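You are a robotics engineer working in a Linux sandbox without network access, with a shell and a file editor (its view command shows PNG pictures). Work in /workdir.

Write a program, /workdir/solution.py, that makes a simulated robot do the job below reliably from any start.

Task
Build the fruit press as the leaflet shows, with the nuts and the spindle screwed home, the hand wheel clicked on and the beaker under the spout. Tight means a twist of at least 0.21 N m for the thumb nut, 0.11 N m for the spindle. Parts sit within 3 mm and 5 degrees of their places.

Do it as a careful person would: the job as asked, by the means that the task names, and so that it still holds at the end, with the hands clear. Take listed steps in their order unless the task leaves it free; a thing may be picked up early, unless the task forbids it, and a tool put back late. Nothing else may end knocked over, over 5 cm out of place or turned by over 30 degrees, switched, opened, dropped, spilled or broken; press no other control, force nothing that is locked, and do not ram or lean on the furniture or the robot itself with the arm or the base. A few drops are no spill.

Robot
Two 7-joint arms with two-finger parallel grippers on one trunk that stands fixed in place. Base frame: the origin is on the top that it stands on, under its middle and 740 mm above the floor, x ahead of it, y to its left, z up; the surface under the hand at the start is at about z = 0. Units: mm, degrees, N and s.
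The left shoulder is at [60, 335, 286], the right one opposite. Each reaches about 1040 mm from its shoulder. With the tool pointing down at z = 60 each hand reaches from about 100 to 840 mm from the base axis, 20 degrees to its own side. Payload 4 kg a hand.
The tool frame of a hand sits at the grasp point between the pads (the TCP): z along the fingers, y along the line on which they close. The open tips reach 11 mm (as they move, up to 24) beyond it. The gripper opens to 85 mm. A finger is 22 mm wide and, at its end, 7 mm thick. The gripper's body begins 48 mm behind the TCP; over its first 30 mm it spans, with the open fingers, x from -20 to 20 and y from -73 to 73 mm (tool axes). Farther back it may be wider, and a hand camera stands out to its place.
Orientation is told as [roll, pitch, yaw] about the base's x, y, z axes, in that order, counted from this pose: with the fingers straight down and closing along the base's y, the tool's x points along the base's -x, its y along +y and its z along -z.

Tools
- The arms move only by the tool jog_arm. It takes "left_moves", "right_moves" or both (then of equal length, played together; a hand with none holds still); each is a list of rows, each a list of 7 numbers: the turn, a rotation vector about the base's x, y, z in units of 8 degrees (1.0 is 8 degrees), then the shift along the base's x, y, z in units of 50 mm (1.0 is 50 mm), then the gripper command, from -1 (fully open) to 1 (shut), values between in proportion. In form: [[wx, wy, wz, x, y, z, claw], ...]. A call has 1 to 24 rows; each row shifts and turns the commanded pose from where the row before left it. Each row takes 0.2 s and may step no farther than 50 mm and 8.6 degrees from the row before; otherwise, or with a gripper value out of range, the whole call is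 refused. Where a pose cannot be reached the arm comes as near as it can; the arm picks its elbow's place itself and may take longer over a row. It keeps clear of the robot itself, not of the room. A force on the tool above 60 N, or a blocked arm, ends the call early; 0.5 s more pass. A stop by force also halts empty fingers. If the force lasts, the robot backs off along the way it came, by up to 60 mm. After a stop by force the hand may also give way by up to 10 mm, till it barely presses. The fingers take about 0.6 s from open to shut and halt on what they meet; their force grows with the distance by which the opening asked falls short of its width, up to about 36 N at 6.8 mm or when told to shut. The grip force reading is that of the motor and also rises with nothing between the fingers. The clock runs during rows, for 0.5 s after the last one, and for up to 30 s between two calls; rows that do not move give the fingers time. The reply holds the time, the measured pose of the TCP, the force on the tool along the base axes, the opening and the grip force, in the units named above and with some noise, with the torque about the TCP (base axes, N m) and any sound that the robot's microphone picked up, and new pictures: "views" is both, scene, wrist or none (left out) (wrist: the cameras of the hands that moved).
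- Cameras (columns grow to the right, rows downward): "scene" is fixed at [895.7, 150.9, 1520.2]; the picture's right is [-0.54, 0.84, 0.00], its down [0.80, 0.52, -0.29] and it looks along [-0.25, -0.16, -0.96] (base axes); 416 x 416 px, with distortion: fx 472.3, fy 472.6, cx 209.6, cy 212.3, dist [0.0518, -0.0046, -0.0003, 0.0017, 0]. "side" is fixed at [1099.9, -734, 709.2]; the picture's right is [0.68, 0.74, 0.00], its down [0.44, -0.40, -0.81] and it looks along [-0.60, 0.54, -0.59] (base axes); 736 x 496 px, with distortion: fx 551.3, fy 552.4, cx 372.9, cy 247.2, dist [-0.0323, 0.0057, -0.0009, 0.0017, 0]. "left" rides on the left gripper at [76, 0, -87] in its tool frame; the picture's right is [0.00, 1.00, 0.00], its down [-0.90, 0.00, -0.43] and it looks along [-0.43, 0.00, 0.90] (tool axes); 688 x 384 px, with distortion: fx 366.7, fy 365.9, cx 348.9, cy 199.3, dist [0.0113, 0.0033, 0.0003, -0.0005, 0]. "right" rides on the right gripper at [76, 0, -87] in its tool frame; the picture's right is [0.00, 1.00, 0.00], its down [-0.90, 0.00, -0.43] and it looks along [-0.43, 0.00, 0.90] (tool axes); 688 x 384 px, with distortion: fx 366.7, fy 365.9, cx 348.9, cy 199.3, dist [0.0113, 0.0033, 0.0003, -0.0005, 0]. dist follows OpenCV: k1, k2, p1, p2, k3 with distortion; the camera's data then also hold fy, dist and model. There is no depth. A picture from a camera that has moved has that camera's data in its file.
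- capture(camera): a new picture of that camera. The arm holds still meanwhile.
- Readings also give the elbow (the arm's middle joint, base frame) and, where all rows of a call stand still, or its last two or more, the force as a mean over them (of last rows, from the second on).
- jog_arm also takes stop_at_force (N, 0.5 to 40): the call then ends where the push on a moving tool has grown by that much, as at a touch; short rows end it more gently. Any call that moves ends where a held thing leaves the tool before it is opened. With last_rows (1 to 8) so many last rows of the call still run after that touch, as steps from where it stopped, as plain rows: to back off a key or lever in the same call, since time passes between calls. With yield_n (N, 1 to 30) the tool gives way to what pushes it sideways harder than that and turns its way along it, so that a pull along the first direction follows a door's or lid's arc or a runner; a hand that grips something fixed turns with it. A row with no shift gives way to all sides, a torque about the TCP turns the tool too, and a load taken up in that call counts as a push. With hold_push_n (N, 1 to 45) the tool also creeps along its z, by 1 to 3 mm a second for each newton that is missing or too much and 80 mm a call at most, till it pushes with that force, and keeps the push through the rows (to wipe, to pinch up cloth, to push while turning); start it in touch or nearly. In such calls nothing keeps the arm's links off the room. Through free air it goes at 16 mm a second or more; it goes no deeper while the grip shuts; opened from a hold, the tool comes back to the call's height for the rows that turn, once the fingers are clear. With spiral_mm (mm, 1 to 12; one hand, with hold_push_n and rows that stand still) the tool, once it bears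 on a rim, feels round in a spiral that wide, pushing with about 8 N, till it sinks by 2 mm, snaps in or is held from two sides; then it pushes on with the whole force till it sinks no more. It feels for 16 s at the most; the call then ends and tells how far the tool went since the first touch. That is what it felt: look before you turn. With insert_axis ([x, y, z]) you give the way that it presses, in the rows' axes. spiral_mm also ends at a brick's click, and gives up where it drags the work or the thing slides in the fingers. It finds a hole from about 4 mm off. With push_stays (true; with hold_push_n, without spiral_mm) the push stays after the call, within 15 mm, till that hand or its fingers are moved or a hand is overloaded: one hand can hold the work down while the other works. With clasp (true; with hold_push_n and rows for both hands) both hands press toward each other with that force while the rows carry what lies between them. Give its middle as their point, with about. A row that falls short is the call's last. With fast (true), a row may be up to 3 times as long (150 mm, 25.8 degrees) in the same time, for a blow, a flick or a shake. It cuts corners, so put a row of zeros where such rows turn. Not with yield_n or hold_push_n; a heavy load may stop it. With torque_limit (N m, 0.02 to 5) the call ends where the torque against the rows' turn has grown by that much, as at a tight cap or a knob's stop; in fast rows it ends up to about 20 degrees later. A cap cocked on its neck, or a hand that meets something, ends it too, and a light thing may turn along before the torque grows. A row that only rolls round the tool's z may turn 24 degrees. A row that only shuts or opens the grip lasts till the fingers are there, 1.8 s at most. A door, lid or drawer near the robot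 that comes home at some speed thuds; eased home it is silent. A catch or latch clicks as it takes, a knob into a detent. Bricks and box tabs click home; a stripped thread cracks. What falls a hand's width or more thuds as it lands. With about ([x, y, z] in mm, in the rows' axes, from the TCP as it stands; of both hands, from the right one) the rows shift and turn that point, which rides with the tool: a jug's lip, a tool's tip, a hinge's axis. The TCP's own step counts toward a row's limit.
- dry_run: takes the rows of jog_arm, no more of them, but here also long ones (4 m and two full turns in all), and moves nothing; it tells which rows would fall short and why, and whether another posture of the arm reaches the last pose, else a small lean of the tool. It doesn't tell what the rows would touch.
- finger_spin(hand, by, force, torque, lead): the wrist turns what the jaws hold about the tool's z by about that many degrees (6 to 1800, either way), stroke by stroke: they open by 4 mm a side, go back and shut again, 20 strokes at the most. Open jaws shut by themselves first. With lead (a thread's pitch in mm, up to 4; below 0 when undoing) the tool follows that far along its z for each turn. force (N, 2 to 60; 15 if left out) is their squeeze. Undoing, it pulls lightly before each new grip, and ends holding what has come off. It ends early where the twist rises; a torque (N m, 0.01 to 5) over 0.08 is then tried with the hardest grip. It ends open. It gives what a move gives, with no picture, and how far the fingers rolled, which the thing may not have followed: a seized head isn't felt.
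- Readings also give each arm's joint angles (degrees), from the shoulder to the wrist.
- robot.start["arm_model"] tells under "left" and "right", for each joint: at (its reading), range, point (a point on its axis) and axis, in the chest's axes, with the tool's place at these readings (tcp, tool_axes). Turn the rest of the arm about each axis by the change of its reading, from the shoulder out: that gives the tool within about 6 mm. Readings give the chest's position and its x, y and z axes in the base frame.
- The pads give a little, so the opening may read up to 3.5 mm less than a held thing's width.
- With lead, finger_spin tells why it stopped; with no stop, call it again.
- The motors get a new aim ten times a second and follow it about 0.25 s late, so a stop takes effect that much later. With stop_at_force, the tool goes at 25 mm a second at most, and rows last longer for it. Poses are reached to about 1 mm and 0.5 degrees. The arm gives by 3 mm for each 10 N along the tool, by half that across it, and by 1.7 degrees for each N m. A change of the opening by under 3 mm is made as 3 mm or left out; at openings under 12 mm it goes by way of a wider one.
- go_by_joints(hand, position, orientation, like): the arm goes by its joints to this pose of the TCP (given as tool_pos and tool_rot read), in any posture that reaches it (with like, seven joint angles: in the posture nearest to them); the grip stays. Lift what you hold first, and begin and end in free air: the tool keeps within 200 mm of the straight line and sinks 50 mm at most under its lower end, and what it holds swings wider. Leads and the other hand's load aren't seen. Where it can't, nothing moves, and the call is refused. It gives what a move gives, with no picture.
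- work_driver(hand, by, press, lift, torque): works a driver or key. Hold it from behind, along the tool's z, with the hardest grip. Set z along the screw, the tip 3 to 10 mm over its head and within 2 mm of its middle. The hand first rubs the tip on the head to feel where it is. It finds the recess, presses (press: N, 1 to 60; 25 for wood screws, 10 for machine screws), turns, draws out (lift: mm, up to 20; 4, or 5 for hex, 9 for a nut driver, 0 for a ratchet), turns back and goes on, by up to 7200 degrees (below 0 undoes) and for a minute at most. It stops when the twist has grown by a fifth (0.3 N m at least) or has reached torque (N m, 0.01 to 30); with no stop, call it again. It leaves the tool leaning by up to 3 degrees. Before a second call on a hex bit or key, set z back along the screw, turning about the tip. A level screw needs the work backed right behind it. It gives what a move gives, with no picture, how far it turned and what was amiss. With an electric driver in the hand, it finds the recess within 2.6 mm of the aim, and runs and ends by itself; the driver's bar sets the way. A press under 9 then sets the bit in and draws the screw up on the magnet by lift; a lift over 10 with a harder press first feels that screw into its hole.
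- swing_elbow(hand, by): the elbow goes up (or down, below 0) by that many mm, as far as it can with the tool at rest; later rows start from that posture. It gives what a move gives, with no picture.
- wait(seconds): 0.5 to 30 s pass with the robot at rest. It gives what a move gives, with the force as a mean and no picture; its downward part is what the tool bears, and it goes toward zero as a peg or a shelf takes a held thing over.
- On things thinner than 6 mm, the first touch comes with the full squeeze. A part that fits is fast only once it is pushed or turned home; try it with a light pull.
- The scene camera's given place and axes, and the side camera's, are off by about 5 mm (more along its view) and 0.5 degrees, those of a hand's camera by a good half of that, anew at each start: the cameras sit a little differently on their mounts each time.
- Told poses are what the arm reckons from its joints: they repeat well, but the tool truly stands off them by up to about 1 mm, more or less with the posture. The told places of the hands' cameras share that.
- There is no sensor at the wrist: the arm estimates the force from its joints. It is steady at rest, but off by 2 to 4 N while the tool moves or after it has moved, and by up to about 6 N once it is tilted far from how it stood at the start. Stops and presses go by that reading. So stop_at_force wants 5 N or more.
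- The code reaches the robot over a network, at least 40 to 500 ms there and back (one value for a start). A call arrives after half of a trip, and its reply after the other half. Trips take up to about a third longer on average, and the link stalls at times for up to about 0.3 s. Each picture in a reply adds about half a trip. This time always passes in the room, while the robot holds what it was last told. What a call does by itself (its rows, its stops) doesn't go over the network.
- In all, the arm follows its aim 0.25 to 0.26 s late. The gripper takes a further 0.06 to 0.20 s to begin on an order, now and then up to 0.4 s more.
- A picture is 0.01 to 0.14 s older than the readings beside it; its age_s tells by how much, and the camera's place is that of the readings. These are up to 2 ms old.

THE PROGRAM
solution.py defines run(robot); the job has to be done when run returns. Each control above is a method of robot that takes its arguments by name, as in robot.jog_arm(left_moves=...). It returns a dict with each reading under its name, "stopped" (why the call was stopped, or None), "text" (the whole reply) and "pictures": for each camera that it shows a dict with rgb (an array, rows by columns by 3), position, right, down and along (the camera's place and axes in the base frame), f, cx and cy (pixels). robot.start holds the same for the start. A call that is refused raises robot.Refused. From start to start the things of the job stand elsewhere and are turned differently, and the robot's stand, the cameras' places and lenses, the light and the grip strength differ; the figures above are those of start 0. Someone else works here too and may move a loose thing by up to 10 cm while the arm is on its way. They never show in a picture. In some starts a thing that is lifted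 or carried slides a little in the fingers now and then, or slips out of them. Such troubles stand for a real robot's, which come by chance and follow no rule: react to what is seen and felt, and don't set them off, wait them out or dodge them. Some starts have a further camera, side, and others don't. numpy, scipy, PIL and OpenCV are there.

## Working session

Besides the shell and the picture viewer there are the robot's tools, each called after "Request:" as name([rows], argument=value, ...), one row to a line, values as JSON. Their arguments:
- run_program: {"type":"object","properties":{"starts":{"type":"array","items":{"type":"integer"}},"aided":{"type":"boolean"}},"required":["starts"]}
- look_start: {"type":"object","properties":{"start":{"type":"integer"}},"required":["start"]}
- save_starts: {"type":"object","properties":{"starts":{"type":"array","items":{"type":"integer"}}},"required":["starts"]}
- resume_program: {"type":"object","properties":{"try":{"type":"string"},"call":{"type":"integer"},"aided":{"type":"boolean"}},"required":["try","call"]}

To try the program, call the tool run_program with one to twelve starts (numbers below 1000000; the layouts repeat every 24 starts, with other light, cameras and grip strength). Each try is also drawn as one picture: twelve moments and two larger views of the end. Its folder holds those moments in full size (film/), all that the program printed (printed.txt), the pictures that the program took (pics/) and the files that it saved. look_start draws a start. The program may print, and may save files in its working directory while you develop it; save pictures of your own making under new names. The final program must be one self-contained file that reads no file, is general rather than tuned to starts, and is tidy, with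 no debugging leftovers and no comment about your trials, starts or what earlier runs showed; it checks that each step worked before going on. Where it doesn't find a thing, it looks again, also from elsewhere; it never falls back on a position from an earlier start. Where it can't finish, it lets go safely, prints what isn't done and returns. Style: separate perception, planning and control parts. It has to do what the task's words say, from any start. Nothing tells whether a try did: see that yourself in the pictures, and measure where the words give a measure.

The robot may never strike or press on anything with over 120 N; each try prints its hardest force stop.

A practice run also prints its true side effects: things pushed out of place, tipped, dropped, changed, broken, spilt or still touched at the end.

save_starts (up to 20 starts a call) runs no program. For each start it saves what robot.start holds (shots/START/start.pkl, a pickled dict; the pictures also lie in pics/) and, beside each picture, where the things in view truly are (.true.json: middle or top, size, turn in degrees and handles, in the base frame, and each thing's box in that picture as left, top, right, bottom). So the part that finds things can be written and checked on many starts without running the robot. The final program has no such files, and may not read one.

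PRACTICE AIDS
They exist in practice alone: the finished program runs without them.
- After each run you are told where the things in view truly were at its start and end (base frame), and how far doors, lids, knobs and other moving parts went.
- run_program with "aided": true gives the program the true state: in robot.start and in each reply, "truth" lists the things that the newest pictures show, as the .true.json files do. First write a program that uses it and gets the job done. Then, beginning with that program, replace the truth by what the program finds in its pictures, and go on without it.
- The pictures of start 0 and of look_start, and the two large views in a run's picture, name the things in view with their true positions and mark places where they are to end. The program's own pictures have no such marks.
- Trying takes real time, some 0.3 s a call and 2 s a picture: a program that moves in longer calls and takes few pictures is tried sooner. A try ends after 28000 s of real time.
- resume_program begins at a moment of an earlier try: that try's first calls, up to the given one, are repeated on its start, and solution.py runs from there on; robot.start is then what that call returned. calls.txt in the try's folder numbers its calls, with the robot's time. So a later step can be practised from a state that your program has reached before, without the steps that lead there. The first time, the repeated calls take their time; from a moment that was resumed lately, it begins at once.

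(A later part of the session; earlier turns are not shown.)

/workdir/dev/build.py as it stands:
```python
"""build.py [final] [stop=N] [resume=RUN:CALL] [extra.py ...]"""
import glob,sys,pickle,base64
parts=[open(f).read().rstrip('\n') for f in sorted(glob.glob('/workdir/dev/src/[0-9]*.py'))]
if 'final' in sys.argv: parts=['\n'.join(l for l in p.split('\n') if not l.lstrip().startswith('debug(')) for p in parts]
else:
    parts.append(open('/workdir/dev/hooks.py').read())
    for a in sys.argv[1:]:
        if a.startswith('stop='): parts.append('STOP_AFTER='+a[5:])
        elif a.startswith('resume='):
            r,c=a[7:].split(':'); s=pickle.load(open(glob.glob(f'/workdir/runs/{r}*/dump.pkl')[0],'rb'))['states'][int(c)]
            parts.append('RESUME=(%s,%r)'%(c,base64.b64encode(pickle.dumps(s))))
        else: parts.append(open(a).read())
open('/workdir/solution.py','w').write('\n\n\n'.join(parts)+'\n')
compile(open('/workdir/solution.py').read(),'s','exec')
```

```bash
cd /workdir/dev; cat src/40_planning.py
```

```text
# ======================================================================================
# Planning: reach, clearance, grasps, viewpoints and routes.
# A stance is a tool pose as six numbers: its position, its lean about x and y, and its yaw,
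# which counts on past a half turn so that the wrist is never asked to pass its stop.
# ======================================================================================

CRUISE = 125.0      # above all loose things
SHOVE = 100.0       # how far someone may have moved one


def pose_of(stance):
    return shift(*stance[:3]) @ turn(*stance[3:5]) @ turn(z=stance[5]) @ FINGERS_DOWN


class Limb:
    """The reach of an arm that works with its elbow up."""

    UPPER_ARM, FOREARM, WRIST = 421.0, 314.0, 309.5

    def __init__(self, shoulder):
        self.shoulder = np.array(shoulder, float)
        self.shunned = []       # poses at which something has gone wrong

    def elbow_and_wrist(self, tool):
        wrist = moved(tool, [0, 0, -self.WRIST])
        out = unit(wrist - self.shoulder)
        span = np.clip(norm(wrist - self.shoulder), 150, self.UPPER_ARM + self.FOREARM)
        along = (self.UPPER_ARM ** 2 - self.FOREARM ** 2 + span ** 2) / (2 * span)
        up = unit(np.dot(DOWN, out) * out - DOWN)
        return self.shoulder + out * along + up * np.sqrt(max(self.UPPER_ARM ** 2 - along ** 2, 0)), wrist

    def posture(self, tool):
        """The span from shoulder to wrist, the wrist's bend and roll, how far ahead the elbow is,
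        and how near the forearm comes to the post in the robot's middle."""
        elbow, wrist = self.elbow_and_wrist(tool)
        forearm = (wrist - elbow) @ tool[:3, :3]
        bend = angle_between(forearm, [0, 0, 1])
        level_roll = self.stance(tool)[5] - bearing(wrist - self.shoulder)
        roll = level_roll + wrapped(bearing(forearm) - level_roll) * ramp(bend, 15, 40)
        ahead = (elbow - self.shoulder)[:2] @ unit((wrist - self.shoulder)[:2])
        passing = norm(np.linspace(elbow[:2], wrist[:2], 8), axis=1).min()
        return norm(wrist - self.shoulder), bend, max(abs(roll), abs(level_roll)), ahead, passing

    def strain(self, tool):
        """How awkward a pose is; infinite if it is out of reach."""
        span, bend, roll, ahead, passing = self.posture(tool)
        if not 249 < span < 722 or bend > 112 or roll > 152 or passing < 103:
            return np.inf
        shunned = sum(norm((tool - pose)[:3] * [1, 1, 1, 0.002]) < 0.33 for pose in self.shunned)
        return (1.5 * ramp(span, 695, 722) + 1.5 * ramp(span, 275, 249) + ramp(bend, 25, 0)
                + (roll / 150) ** 2 + ramp(roll, 135, 152) + 4 * ramp(ahead, 100, 0) + 3 * shunned)

    def stance(self, tool, near=None):
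        """The stance of a pose, with the yaw that lies nearest to a given one or to the far side."""
        lean = unit(np.cross(DOWN, tool[:3, 2])) * angle_between(DOWN, tool[:3, 2])
        if near is None:
            near = bearing(moved(tool, [0, 0, -self.WRIST]) - self.shoulder)
        return np.r_[tool[:3, 3], lean[:2], near + wrapped(heading(turn(*-lean) @ tool) - near)]

    def outward_lean(self, point):
        return np.cross(DOWN, unit((point - self.shoulder) * [1, 1, 0]))[:2]

    def raised(self, stance, height=0.0):
        """A stance lifted to a height, and leaning outward as far as the reach demands."""
        stance = np.r_[stance[:2], max(stance[2], height), stance[3:]]
        for _ in range(20):
            span, bend, *_ = self.posture(pose_of(stance))
            if span < 718 and bend < 110:
                break
            stance[3:5] += 2 * self.outward_lean(stance[:3])
        return stance


def height_of(tool, opening):
    """How far the hand is above the table, less a margin that grows away from its tips."""
    corners = hand_shape(round(opening)).corners
    return (moved(tool, corners)[:, 2] + 0.06 * np.minimum(corners[:, 2], 0)).min()


class Obstacles:
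    """The table, the fixed parts of the robot and the surfaces of some things."""

    FAR = 25.0
    BODY = np.vstack([solid.skin(12.0) for solid in ROBOT.solids])

    def __init__(self, things):
        self.points = np.vstack([thing.skin for thing in things] + [self.BODY])
        self.loose = [thing for thing in things if not thing.built and thing.name not in ("base", "leaflet")]

    def floor(self, start, goal, width):
        """The height that clears all loose things that might have been moved into a lane."""
        lane = np.linspace(start[:2], goal[:2], 20)
        near = [thing for thing in self.loose
                if norm(lane - thing.middle[:2], axis=1).min() < SHOVE + width + thing.shape.size[:2].max() / 2]
        return 20 + max([25] + [thing.corners[:, 2].max() for thing in near])

    def gap(self, shape, pose):
        """The room that is left round a shape at a pose, counted up to FAR."""
        local = moved(inverse(pose), self.points)
        local = local[((local > shape.corners.min(0) - self.FAR) & (local < shape.corners.max(0) + self.FAR)).all(1)]
        gap = self.FAR
        for solid in shape.solids:
            near = local[((local - solid.middle) ** 2).sum(1) < (solid.radius + self.FAR) ** 2]
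            gap = min(gap, solid.distance(near).min(initial=self.FAR))
        return gap

    def room(self, limb, tool, opening, load=None):
        """The room round the hand, its forearm and a load, which is a thing posed in the tool's frame."""
        hand = hand_shape(round(opening))
        elbow, wrist = limb.elbow_and_wrist(tool)
        tall = self.points[self.points[:, 2] > min(elbow[2], wrist[2]) - 90] - elbow
        share = np.clip(tall @ (wrist - elbow) / limb.FOREARM ** 2, 0, 1)
        forearm = norm(tall - share[:, None] * (wrist - elbow), axis=1).min(initial=np.inf) - 60
        room = min(self.gap(hand, tool), forearm, 3 * height_of(tool, opening))
        if load is None:
            return room
        return min(room, self.gap(load.shape, tool @ load.pose), moved(tool, load.corners)[:, 2].min())

    def room_along(self, limb, tool, opening, way):
        return min(self.room(limb, shift(*way * share) @ tool, opening) for share in (0, 0.15, 0.3, 0.6, 1))


def obstacles_in(scene, *without):
    """All known things but some. The press counts even while it is lost, where it was last seen."""
    return Obstacles(scene.known(*without) + scene.group(scene.base) * bool(scene.base.lost and scene.ground))


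def row_count(start, end, pace, turning=8.0):
    change = end - start
    return max(norm(change[:3]) / pace, (norm(change[3:5]) + abs(change[5])) / turning)


def plan_route(limb, start, goal, obstacles, opening, load=None):
    """Stances that lead up, across and down to a goal with room to spare, or None.

    A load is kept low for as much of the way as it can be.
    """
    corners = np.vstack([hand_shape(round(opening)).corners] + ([load.corners] if load else []))
    floor = obstacles.floor(start, goal, max(load.shape.radius, 50)) if load else CRUISE
    floor *= norm(goal[:2] - start[:2]) > 60

    def room(stance):
        return obstacles.room(limb, pose_of(stance), opening, load)

    def lowest(stance):
        return moved(pose_of(stance), corners)[:, 2].min()

    def is_free(first, last, need, above=-np.inf):
        shares = np.linspace(0, 1, int(row_count(first, last, 12, 5)) + 2)
        return (min(lowest(first), lowest(last)) >= above
                and all(room(first + (last - first) * share) >= need for share in shares))

    def low_road(first, up, over):
        for share in (0.85, 0.7, 0.55, 0.4, 0.25):
            top = up + (over - up) * share
            height = max(first[2], *(end[2] + floor - lowest(end) for end in (first, top)))
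            lifted, foot = (limb.raised(np.r_[end[:2], height, end[3:]]) for end in (first, top))
            if top[2] > height + 40 and is_free(lifted, foot, 18) and is_free(foot, top, 18):
                return [lifted, foot, top]
        return [up]

    def in_the_open(stance, need):
        """A stance from which the hand can rise, beside one that may lie under something."""
        ways = [np.zeros(3), -pose_of(stance)[:3, 2]] + [turn(z=angle)[:3, 0] for angle in range(0, 360, 45)]
        beside = (stance + np.r_[distance * way, 0, 0, 0] for distance in (40, 100) for way in ways)
        return next((other for other in beside if limb.strain(pose_of(other)) < np.inf
                     and is_free(stance, other, need) and is_free(other, limb.raised(other, 400), need)), stance)

    def over_the_top(first, last, leaving, arriving):
        for need in (18, 8):
            for height in np.arange(max(first[2], last[2]), 520, 20):
                up, over = limb.raised(first, height), limb.raised(last, height)
                if is_free(up, over, need, floor) and is_free(first, up, leaving) and is_free(over, last, arriving):
                    return [first, *(low_road(first, up, over) if load and floor else [up]), over, last, goal]
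        return None

    if not load and is_free(start, goal, 18, floor):
        return [goal]
    for spare in (8, 2):
        needs = min(room(start) - 2, spare), np.clip(room(goal) - 2, 0, spare)
        route = over_the_top(start, goal, *needs) or over_the_top(*map(in_the_open, (start, goal), needs), *needs)
        if route:
            return route
    return None


def plan_view(limb, target, distance, camera_bearing, obstacles, opening, obliquity=25.5):
    """A tool pose whose camera looks at a point, from about a bearing and so far off the vertical."""
    choices = []
    for yaw, lean in product(camera_bearing + np.arange(-180, 180, 15), (0, 8, 16, 25.5, 34, 42)):
        tool = pose_of(np.r_[0, 0, 0, lean * limb.outward_lean(target), yaw])
        camera = tool @ CAMERA_IN_TOOL
        tool[:3, 3] = target - distance * camera[:3, 2] - camera[:3, 3]
        cost = (limb.strain(tool) + abs(yaw - camera_bearing) / 20 + lean / 40
                + abs(angle_between(camera[:3, 2], DOWN) - obliquity) / 10)
        if cost < np.inf:
            choices.append((cost, tool))
    choices.sort(key=lambda choice: choice[0])
    return next((tool for _, tool in choices if obstacles.room(limb, tool, opening) > 18), None)


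@dataclass
class Transfer:
    cost: float
    limb: Limb
    part: Thing
    grasp: Grasp
    host: Thing
    seat: Seat              # turned to suit the grasp
    pick: np.ndarray = None     # the part's pose where it is taken, turned likewise

    def target(self, height=0.0, aside=0.0):
        """The part's pose at its seat, or above and beside it."""
        return shift(z=height) @ frame_of(self.host) @ shift(aside) @ self.seat.pose


def way_in(host, seat):
    """The shift from a seat to where a part sets out on the last stretch to it."""
    return frame_of(host)[:3, :3] @ [seat.aside, 0, 4 if seat.aside else seat.hover]


def way_out(part, obstacles):
    """The shift by which a part is best lifted free."""
    if part.host:
        return part.lift * UP
    slants = [part.pose[:3, 2], -part.pose[:3, 2]]
    slants += [unit(rise * UP + turn(z=angle)[:3, 0]) for rise in (1, 0.2) for angle in range(0, 360, 45)]
    ways = [part.lift * UP] + [1.4 * part.lift * way for way in slants if way[2] > 0.15]
    return max(ways, key=lambda way: min(-1.5, *(obstacles.gap(part.shape, shift(*way * share) @ part.pose)
                                                 for share in (0.2, 0.45, 0.7, 1))))


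def best_turn(limb, poses, grasp, obstacles, way):
    """Of some poses of a part, the best for a hand that holds it there and along a way: its cost and the pose."""
    strains = [max(limb.strain(pose @ grasp.tool), limb.strain(shift(*way) @ pose @ grasp.tool)) for pose in poses]
    best = np.inf, None
    for index in np.argsort(strains):
        if strains[index] >= best[0]:
            break
        tool, back = poses[index] @ grasp.tool, poses[index][:3, :3] @ grasp.back
        room = min(obstacles.room_along(limb, tool, grasp.width + grasp.spare, each)
                   for each in [way] + [60 * back] * bool(angle_between(way, back) > 5))
        cost = strains[index] + 3 * ramp(room, 7, 1)
        if room > 1 and cost < best[0]:
            best = cost, poses[index]
    return best


@lru_cache(maxsize=1024)
def can_be_raised(limb, obstacles, x, y, top_bearing):
    """Whether an arm can get at a lying part from its top end, as it must to stand it up."""
    slant = shift(x, y, 28) @ turn(z=top_bearing) @ shift(30) @ turn(y=45)
    tools = [slant @ turn(z=angle) @ FINGERS_DOWN for angle in (0, 180)]
    return any(limb.strain(tool) < 3 and obstacles.room(limb, tool, 50) > 3 for tool in tools)


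def plan_placing(limb, part, grasp, host, seat, obstacles, rest=np.eye(4)):
    """How an arm puts a part, held in some way, into a seat or lays it there; None if it cannot."""
    frame = frame_of(host)
    poses = [frame @ seat.pose @ turn(z=angle) @ rest
             for angle in np.arange(0, 360, seat.period or KINDS[part.name].period or 15)]
    if not host:
        poses = [pose for pose in poses if obstacles.gap(part.shape, pose) > 15 and (
            abs(pose[2, 2]) > 0.6 or can_be_raised(limb, obstacles, *seat.pose[:2, 3], round(bearing(pose[:3, 2]))))]
    cost, place = best_turn(limb, poses, grasp, obstacles, way_in(host, seat))
    if place is None:
        return None
    return Transfer(cost, limb, part, grasp, host, replace(seat, pose=inverse(frame) @ place))


def plan_transfer(limb, part, host, seat, obstacles):
    """The best way for an arm to take a part to a seat, or None."""
    kind = KINDS[part.name]
    poses = [part.pose @ turn(z=angle) for angle in np.arange(0, 360, kind.period or 15)]
    lift, best = way_out(part, obstacles), None
    for grasp in sorted(kind.grasps, key=lambda grasp: grasp.cost):
        if best and grasp.cost >= best.cost:
            break
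        cost, pick = best_turn(limb, poses, grasp, obstacles, lift)
        plan = None if pick is None else plan_placing(limb, part, grasp, host, seat, obstacles)
        if plan and (not best or plan.cost + cost + grasp.cost < best.cost):
            best = replace(plan, cost=plan.cost + cost + grasp.cost, pick=pick)
    return best


def awkwardness(tool):
    return (angle_between(tool[:3, 2], DOWN) / 45) ** 2


def depth_in_hand(part, grasp):
    """How far a part reaches in between the fingers, from their tips."""
    x, y, z = moved(inverse(grasp.tool), part.shape.skin).T
    return tip_reach(grasp.width) - z[(np.abs(x) < 14) & (np.abs(y) < grasp.width / 2 + 12)].min()


def pinches(part):
    """The grasps of a part that lies anyhow: by any handle, at any lean, and as deep as the table allows."""
    up = part.pose[2, :3]
    for handle in KINDS[part.name].handles:
        length = norm(np.subtract(handle.end, handle.start))
        spine, tip = np.linspace(handle.start, handle.end, int(length) + 1), tip_reach(handle.width)
        lines = ([turn(z=bearing(up) + angle)[:3, 1] for angle in range(0, 360, 30)] if handle.across is None
                 else [np.multiply(handle.across, side) for side in (-1, 1)])
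        count = min(int(length / 16) + 1, 5)
        for line, lean, index in product(lines, range(-60, 61, 10), range(count)):
            if abs(line @ up) > 0.6:
                continue
            down = unit((line @ up) * line - up)
            frame = shift(*spine[int((index + 0.5) / count * length)])
            frame[:3, :3] = np.c_[np.cross(line, down), line, down]
            deepest = frame @ turn(y=lean) @ shift(z=8 - tip)
            least = (2 - height_of(part.pose @ deepest, handle.width + 10)) / -(down @ up)
            for rise in {max(least, each) for each in (0, 4, 8)}:
                tool = shift(*-rise * down) @ deepest
                x, _, z = moved(inverse(tool), spine).T
                held = spine[(np.abs(x) < 10.5) & (z < tip - 0.5) & (z > tip - 30)]
                if len(held) >= 6:
                    point = held.mean(0)
                    cost = 8 / len(held) + norm(point - part.shape.middle) / 45 + 3 * abs(line @ up) + 4 / handle.width
                    yield Grasp(tool, point, handle.width, 10, cost + awkwardness(part.pose @ tool),
                                (2, 0.6, 2, 1.5, 3, 2.5), -tool[:3, 2])


def as_it_lies(part):
    """The pose in which a part touches the table over the origin, leaning as it does now."""
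    return turn(z=-bearing(part.pose[:3, 2])) @ shift(*-part.middle[:2], -part.skin[:, 2].min()) @ part.pose


def rests(part, grasp):
    """The poses in which a held part can be set on the table, each with the one that it comes to rest in."""
    kind = KINDS[part.name]
    spins = [0] if kind.period >= 180 else np.array([90, 270]) - bearing(grasp.tool[:3, 1])
    usual = [[kind.shape.lying(tilt) @ turn(z=spin) for tilt in tilts]
             for tilts in [*zip(kind.tilts, kind.tilts), *kind.topples] for spin in (spins if tilts[0] else [0])]
    usual = [poses for poses in usual if height_of(poses[0] @ grasp.tool, grasp.width + grasp.spare) > 1.5]
    return usual or [[as_it_lies(part)] * 2]


def depth_within(points, probes):
    """How far some probes lie inside the convex outline of some points in a plane."""
    sides = ConvexHull(points).equations
    return -(probes @ sides[:, :2].T + sides[:, 2]).max(1)


def free_spots(ground, obstacles, limbs, part):
    """A few seats on open parts of the table, within the easy reach of some arms and near a part."""
    axes = [np.arange(low, high, 20) for low, high in zip(np.min(ground, axis=0), np.max(ground, axis=0))]
    grid = np.stack(np.meshgrid(*axes), -1).reshape(-1, 2)
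    inside, room = depth_within(ground, grid), cKDTree(obstacles.points[:, :2]).query(grid)[0]
    stretch = np.max([np.abs(norm(grid - limb.shoulder[:2], axis=1) - 480) for limb in limbs], axis=0)
    merit = (np.minimum(room, 90) + 0.3 * np.minimum(inside, 100) - 0.05 * norm(grid - part.middle[:2], axis=1)
             - 0.1 * stretch)
    spots = []
    for index in np.argsort(-merit):
        if inside[index] > 15 and room[index] > 35 and all(norm(grid[index] - spot) > 80 for spot in spots):
            spots.append(grid[index])
    return [Seat(part.name, shift(*spot), 5, 35, 15) for spot in spots[:5]]


def search_places(ground, start):
    """Places from which all of the table that is in use can be searched, the nearest to a point first."""
    grid = start[:2] + 240 * np.array(list(product(range(-5, 6), repeat=2)))
    grid = grid[depth_within(ground, grid) > -130]
    return grid[np.argsort(norm(grid - start[:2], axis=1))]


def plan_shunts(limb, part, places, obstacles):
    """Ways to pinch a part and set it down at some places, the more upright first: each transfer and its outcome."""
    in_holders, on_table = ([place for place in places if bool(place[0]) == held] for held in (True, False))
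    options = []
    for grasp in pinches(part):
        strain = limb.strain(part.pose @ grasp.tool)
        endings = [(np.eye(4), np.eye(4), in_holders)]
        endings += [(rest, settled, on_table) for rest, settled in rests(part, grasp)]
        for rest, settled, seats in endings:
            after, leaning = part.at(settled), awkwardness(rest @ grasp.tool)
            if seats and strain < np.inf and leaning < 2.1:
                rank = 0 if not after.fallen else 1 if after.tilt < part.tilt - 30 else 2
                options.append((rank, grasp.cost + strain + leaning, grasp, rest, settled, seats))
    options.sort(key=lambda option: option[:2])
    lift, itself = way_out(part, obstacles), Obstacles([part])

    @lru_cache(maxsize=None)
    def pick_cost(grasp):
        tool, opening = part.pose @ grasp.tool, grasp.width + grasp.spare
        clear = (depth_in_hand(part, grasp) < 42 and itself.gap(hand_shape(round(grasp.width + 3)), tool) > 0
                 and min(itself.gap(hand_shape(round(opening)), tool @ shift(z=-back)) for back in (0, 10, 25)) > 1.5)
        return best_turn(limb, [part.pose], grasp, obstacles, lift)[0] if clear else np.inf

    for rank in range(3):
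        usable = islice((option[1:] for option in options if option[0] == rank and pick_cost(option[2]) < np.inf), 30)
        usable = sorted(usable, key=lambda option: option[0] + pick_cost(option[1]))
        for cost, grasp, rest, settled, seats in usable[:12]:
            plans = [plan_placing(limb, part, grasp, host, seat, obstacles, rest) for host, seat in seats]
            for plan in sorted(filter(None, plans), key=lambda plan: plan.cost):
                pose = plan.target() @ inverse(rest) @ settled
                after = replace(part, pose=pose, host=plan.host, lift=plan.seat.hover)
                yield replace(plan, cost=plan.cost + cost + after.tilt / 10, pick=part.pose), after


@dataclass
class Drag:
    cost: float
    limb: Limb
    part: Thing
    tool: np.ndarray        # its pose with the shut tips on top of the part
    way: np.ndarray


def plan_drag(limb, part, ground, obstacles):
    """How an arm pulls a part that it cannot pinch into the open, under its finger tips; None if it cannot."""
    skin, middle = part.skin, part.middle
    top = skin[np.argmin(norm(skin[:, :2] - middle[:2], axis=1) - 0.5 * skin[:, 2])]
    ways = np.array([70 * turn(z=angle)[:3, 0] for angle in range(0, 360, 20)])
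    depths = depth_within(ground, middle[:2] + ways[:, :2])
    ways = ways[depths > min(depths.mean(), 20) - 10]
    gaps = np.array([[obstacles.gap(part.shape, shift(*way * share) @ part.pose) for share in (0, 0.1, 0.3, 0.6, 1)]
                     for way in ways])
    best = gaps.sum(1).argmax()
    if gaps[best].min() < gaps[best, 0] - 1.5 or gaps[best, -1] < gaps[best, 0] + 5:
        return None
    drags = []
    for lean, side, yaw in product((0, 15, 30), range(0, 360, 45), range(0, 360, 30)):
        tool = turn(z=side) @ turn(y=lean) @ turn(z=yaw) @ FINGERS_DOWN
        corners = moved(tool, hand_shape(0).corners)
        tool = shift(*top - corners[corners[:, 2] < corners[:, 2].min() + 1.5].mean(0)) @ tool
        strain = max(limb.strain(shift(*way) @ tool) for way in (0 * UP, 40 * UP, ways[best]))
        if strain < np.inf and (lean or not side):
            drags.append(Drag(strain + lean / 15, limb, part, tool, ways[best]))
    return next((drag for drag in sorted(drags, key=lambda drag: drag.cost)
                 if min(obstacles.room_along(limb, drag.tool, 0, way) for way in (40 * UP, drag.way)) > 3), None)


class Strategy:
    """Decides which part is moved next, by which arm and to where."""

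    def __init__(self, scene, limbs):
        self.scene = scene
        self.limbs = sorted(limbs, key=lambda limb: norm(limb.shoulder - scene.base.middle))
        self.builder = self.limbs[0]
        self.ground = np.vstack([*scene.ground, np.zeros(2)])       # the robot stands on the table too

    def best(self, plans):
        return min(filter(None, plans), key=lambda plan: plan.cost + 2 * (plan.limb is not self.builder), default=None)

    def places(self, limb, part):
        """Where a part can wait, each as a host (None for the table) and a seat."""
        scene = self.scene
        seats = [(host, seat) for host, seat in scene.holder_seats(part)
                 if not host.lost and obstacles_in(scene, part, host).gap(part.shape, host.pose @ seat.pose) > 12]
        spots = free_spots(self.ground, obstacles_in(scene, part), [limb, self.builder], part)
        return seats + [(None, spot) for spot in spots]

    def building(self, part, *absent):
        """The transfer of a part to its place in the press."""
        seat = next(seat for seat in self.scene.open_steps() if seat.name == part.name)
        obstacles = obstacles_in(self.scene, part, *absent)
        limbs = [self.builder] if part.name == "stave" else self.limbs
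        return self.best(plan_transfer(limb, part, self.scene.base, seat, obstacles) for limb in limbs)

    def shunting(self, part, away_from=None):
        """A transfer that takes a part out of the way, stands it up or brings it within reach."""
        obstacles, verdicts, plans = obstacles_in(self.scene, part), {}, []
        urgent = part.fallen or away_from is not None or self.scene.touches_press(part)
        clear = 100 + part.shape.size[:2].max() / 2
        places = {limb: [(host, seat) for host, seat in self.places(limb, part)
                         if away_from is None or norm((frame_of(host) @ seat.pose)[:2, 3] - away_from[:2]) > clear]
                  for limb in self.limbs}

        def leads_on(after):
            if not after.fallen:
                return bool(self.building(after, part))
            return any(then.tilt < after.tilt - 30 for limb in self.limbs
                       for _, then in islice(plan_shunts(limb, after, places[limb], obstacles), 1))

        def promising(after):
            place = after.pose.round(1).tobytes()
            verdicts[place] = verdicts[place] if place in verdicts else leads_on(after)
            return verdicts[place]

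        for limb in self.limbs:
            shunts = plan_shunts(limb, part, places[limb], obstacles)
            shunts = list(islice(shunts, 10)) if urgent else takewhile(lambda shunt: not shunt[1].fallen, shunts)
            plans.append(next((plan for plan, after in shunts if promising(after)), None))
            if urgent and shunts:
                plans.append(replace(shunts[0][0], cost=shunts[0][0].cost + 4))
        return self.best(plans)

    def unblocking(self, part):
        """A transfer that takes away a neighbour that is in a part's way; a stave may leave its slot for that."""
        step = self.scene.open_steps()[0]
        gaps = {thing: thing.distance(part.skin).min() for thing in self.scene.parts(part)
                if not thing.built or thing.name == step.name == "stave"}
        near = [thing for thing in sorted(gaps, key=gaps.get)[:4] if gaps[thing] < 70]

        def frees(things):
            obstacles = obstacles_in(self.scene, part, *things)
            return any(next(plan_shunts(limb, part, self.places(limb, part), obstacles), None) for limb in self.limbs)

        if not (near and frees(near)):
            return None
        near.sort(key=lambda thing: not frees([thing]))
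        return next(filter(None, (self.shunting(thing, part.middle) for thing in near)), None)

    def dragging(self, part):
        obstacles = obstacles_in(self.scene, part)
        return None if part.host else self.best(plan_drag(limb, part, self.ground, obstacles) for limb in self.limbs)

    def next_transfer(self):
        """What lies astray on the press goes first; then the part for the next step, as directly as it can."""
        step = self.scene.open_steps()[0]
        loose = sorted((part for part in self.scene.parts() if not part.built),
                       key=lambda part: (not part.fallen, -norm(part.middle - self.builder.shoulder)))
        wanted = [part for part in loose if part.name == step.name]
        upright = [part for part in wanted if not part.fallen]
        choices = [(way, part) for part in filter(self.scene.touches_press, loose)
                   for way in [self.building] * (part in upright) + [self.shunting, self.unblocking, self.dragging]]
        choices += [(self.building, part) for part in upright]
        choices += product((self.shunting, self.building, self.unblocking, self.dragging), wanted)
        return next(filter(None, (way(part) for way, part in dict.fromkeys(choices))), None)

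    def putting_down(self, plan, load):
        """The transfer that gets rid of a held part after another one has failed."""
        limb, part, places, rest = plan.limb, plan.part, self.places(plan.limb, plan.part), np.eye(4)
        if plan.host is not self.scene.base:
            places, rest = [place for place in places if not place[0]], as_it_lies(part.at(plan.pick))
        grasp, obstacles = replace(plan.grasp, tool=inverse(load.pose)), obstacles_in(self.scene, part)
        plans = (plan_placing(limb, part, grasp, host, seat, obstacles, rest) for host, seat in places)
        return next((replace(placing, pick=plan.pick) for placing in plans if placing), None)
```

```bash
cd /workdir/dev; python3 build.py final; cp ../solution.py final_a.py; grep -n -i -e debug -e "open(" -e pickle -e truth -e "start [0-9]" -e trial ../solution.py; awk 'length>120' ../solution.py | wc -l; wc ../solution.py; python3 -m pyflakes ../solution.py 2>&1 | head; tail -30 ../solution.py; head -5 ../runs/021_start119/calls.txt
```

```text
762:                trials = step + scale * np.vstack([np.zeros(6), batch])
763:                merit = sum(outline.score(backing, rate @ trials.T)
765:                step = trials[np.argmax(merit - 0.005 * ((prior + trials) ** 2).sum(1))]
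1047:                trial = rotations * Rotation.from_rotvec(twists / levers), places + shifts / 2
1049:                trial = spins(twists / shape.radius) * rotations, places + shifts * [0.5, 0.5, 0]
1050:            gained = merit(*trial)
1052:            merits[better], places[better] = gained[better], trial[1][better]
1053:            rotations = Rotation.from_quat(np.where(better[:, None], trial[0].as_quat(), rotations.as_quat()))
1464:    def in_the_open(stance, need):
0
  2518  14327 121345 ../solution.py
python3.13: No module named pyflakes
            try:
                self.advance()
            except (Trouble, ValueError) as trouble:
                print(f"Trying again, as {trouble}.")

    def leave(self):
        """Ends with both hands empty and clear of everything."""
        for attempt in range(5):
            try:
                if self.busy and attempt < 2:
                    self.empty_hand()
                if self.busy:
                    self.handling.abandon()
                self.lookout.use(None)
                return
            except Trouble as trouble:
                print(f"Trying again, as {trouble}.")

    def run(self):
        try:
            self.build()
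        except Exception as reason:     # whatever it is, the hands must not be left as they are
            print(f"Giving up, as {reason}.")
        self.leave()
        undone = [seat.name for seat in self.scene.open_steps()]
        print("Not fitted: " + ", ".join(undone) + "." if undone else "The press is built.")


def run(robot):
    Job(robot).run()
1 1.7 s jog_arm
2 7.2 s jog_arm
3 8.2 s jog_arm
4 9.7 s jog_arm
5 15.3 s jog_arm
```

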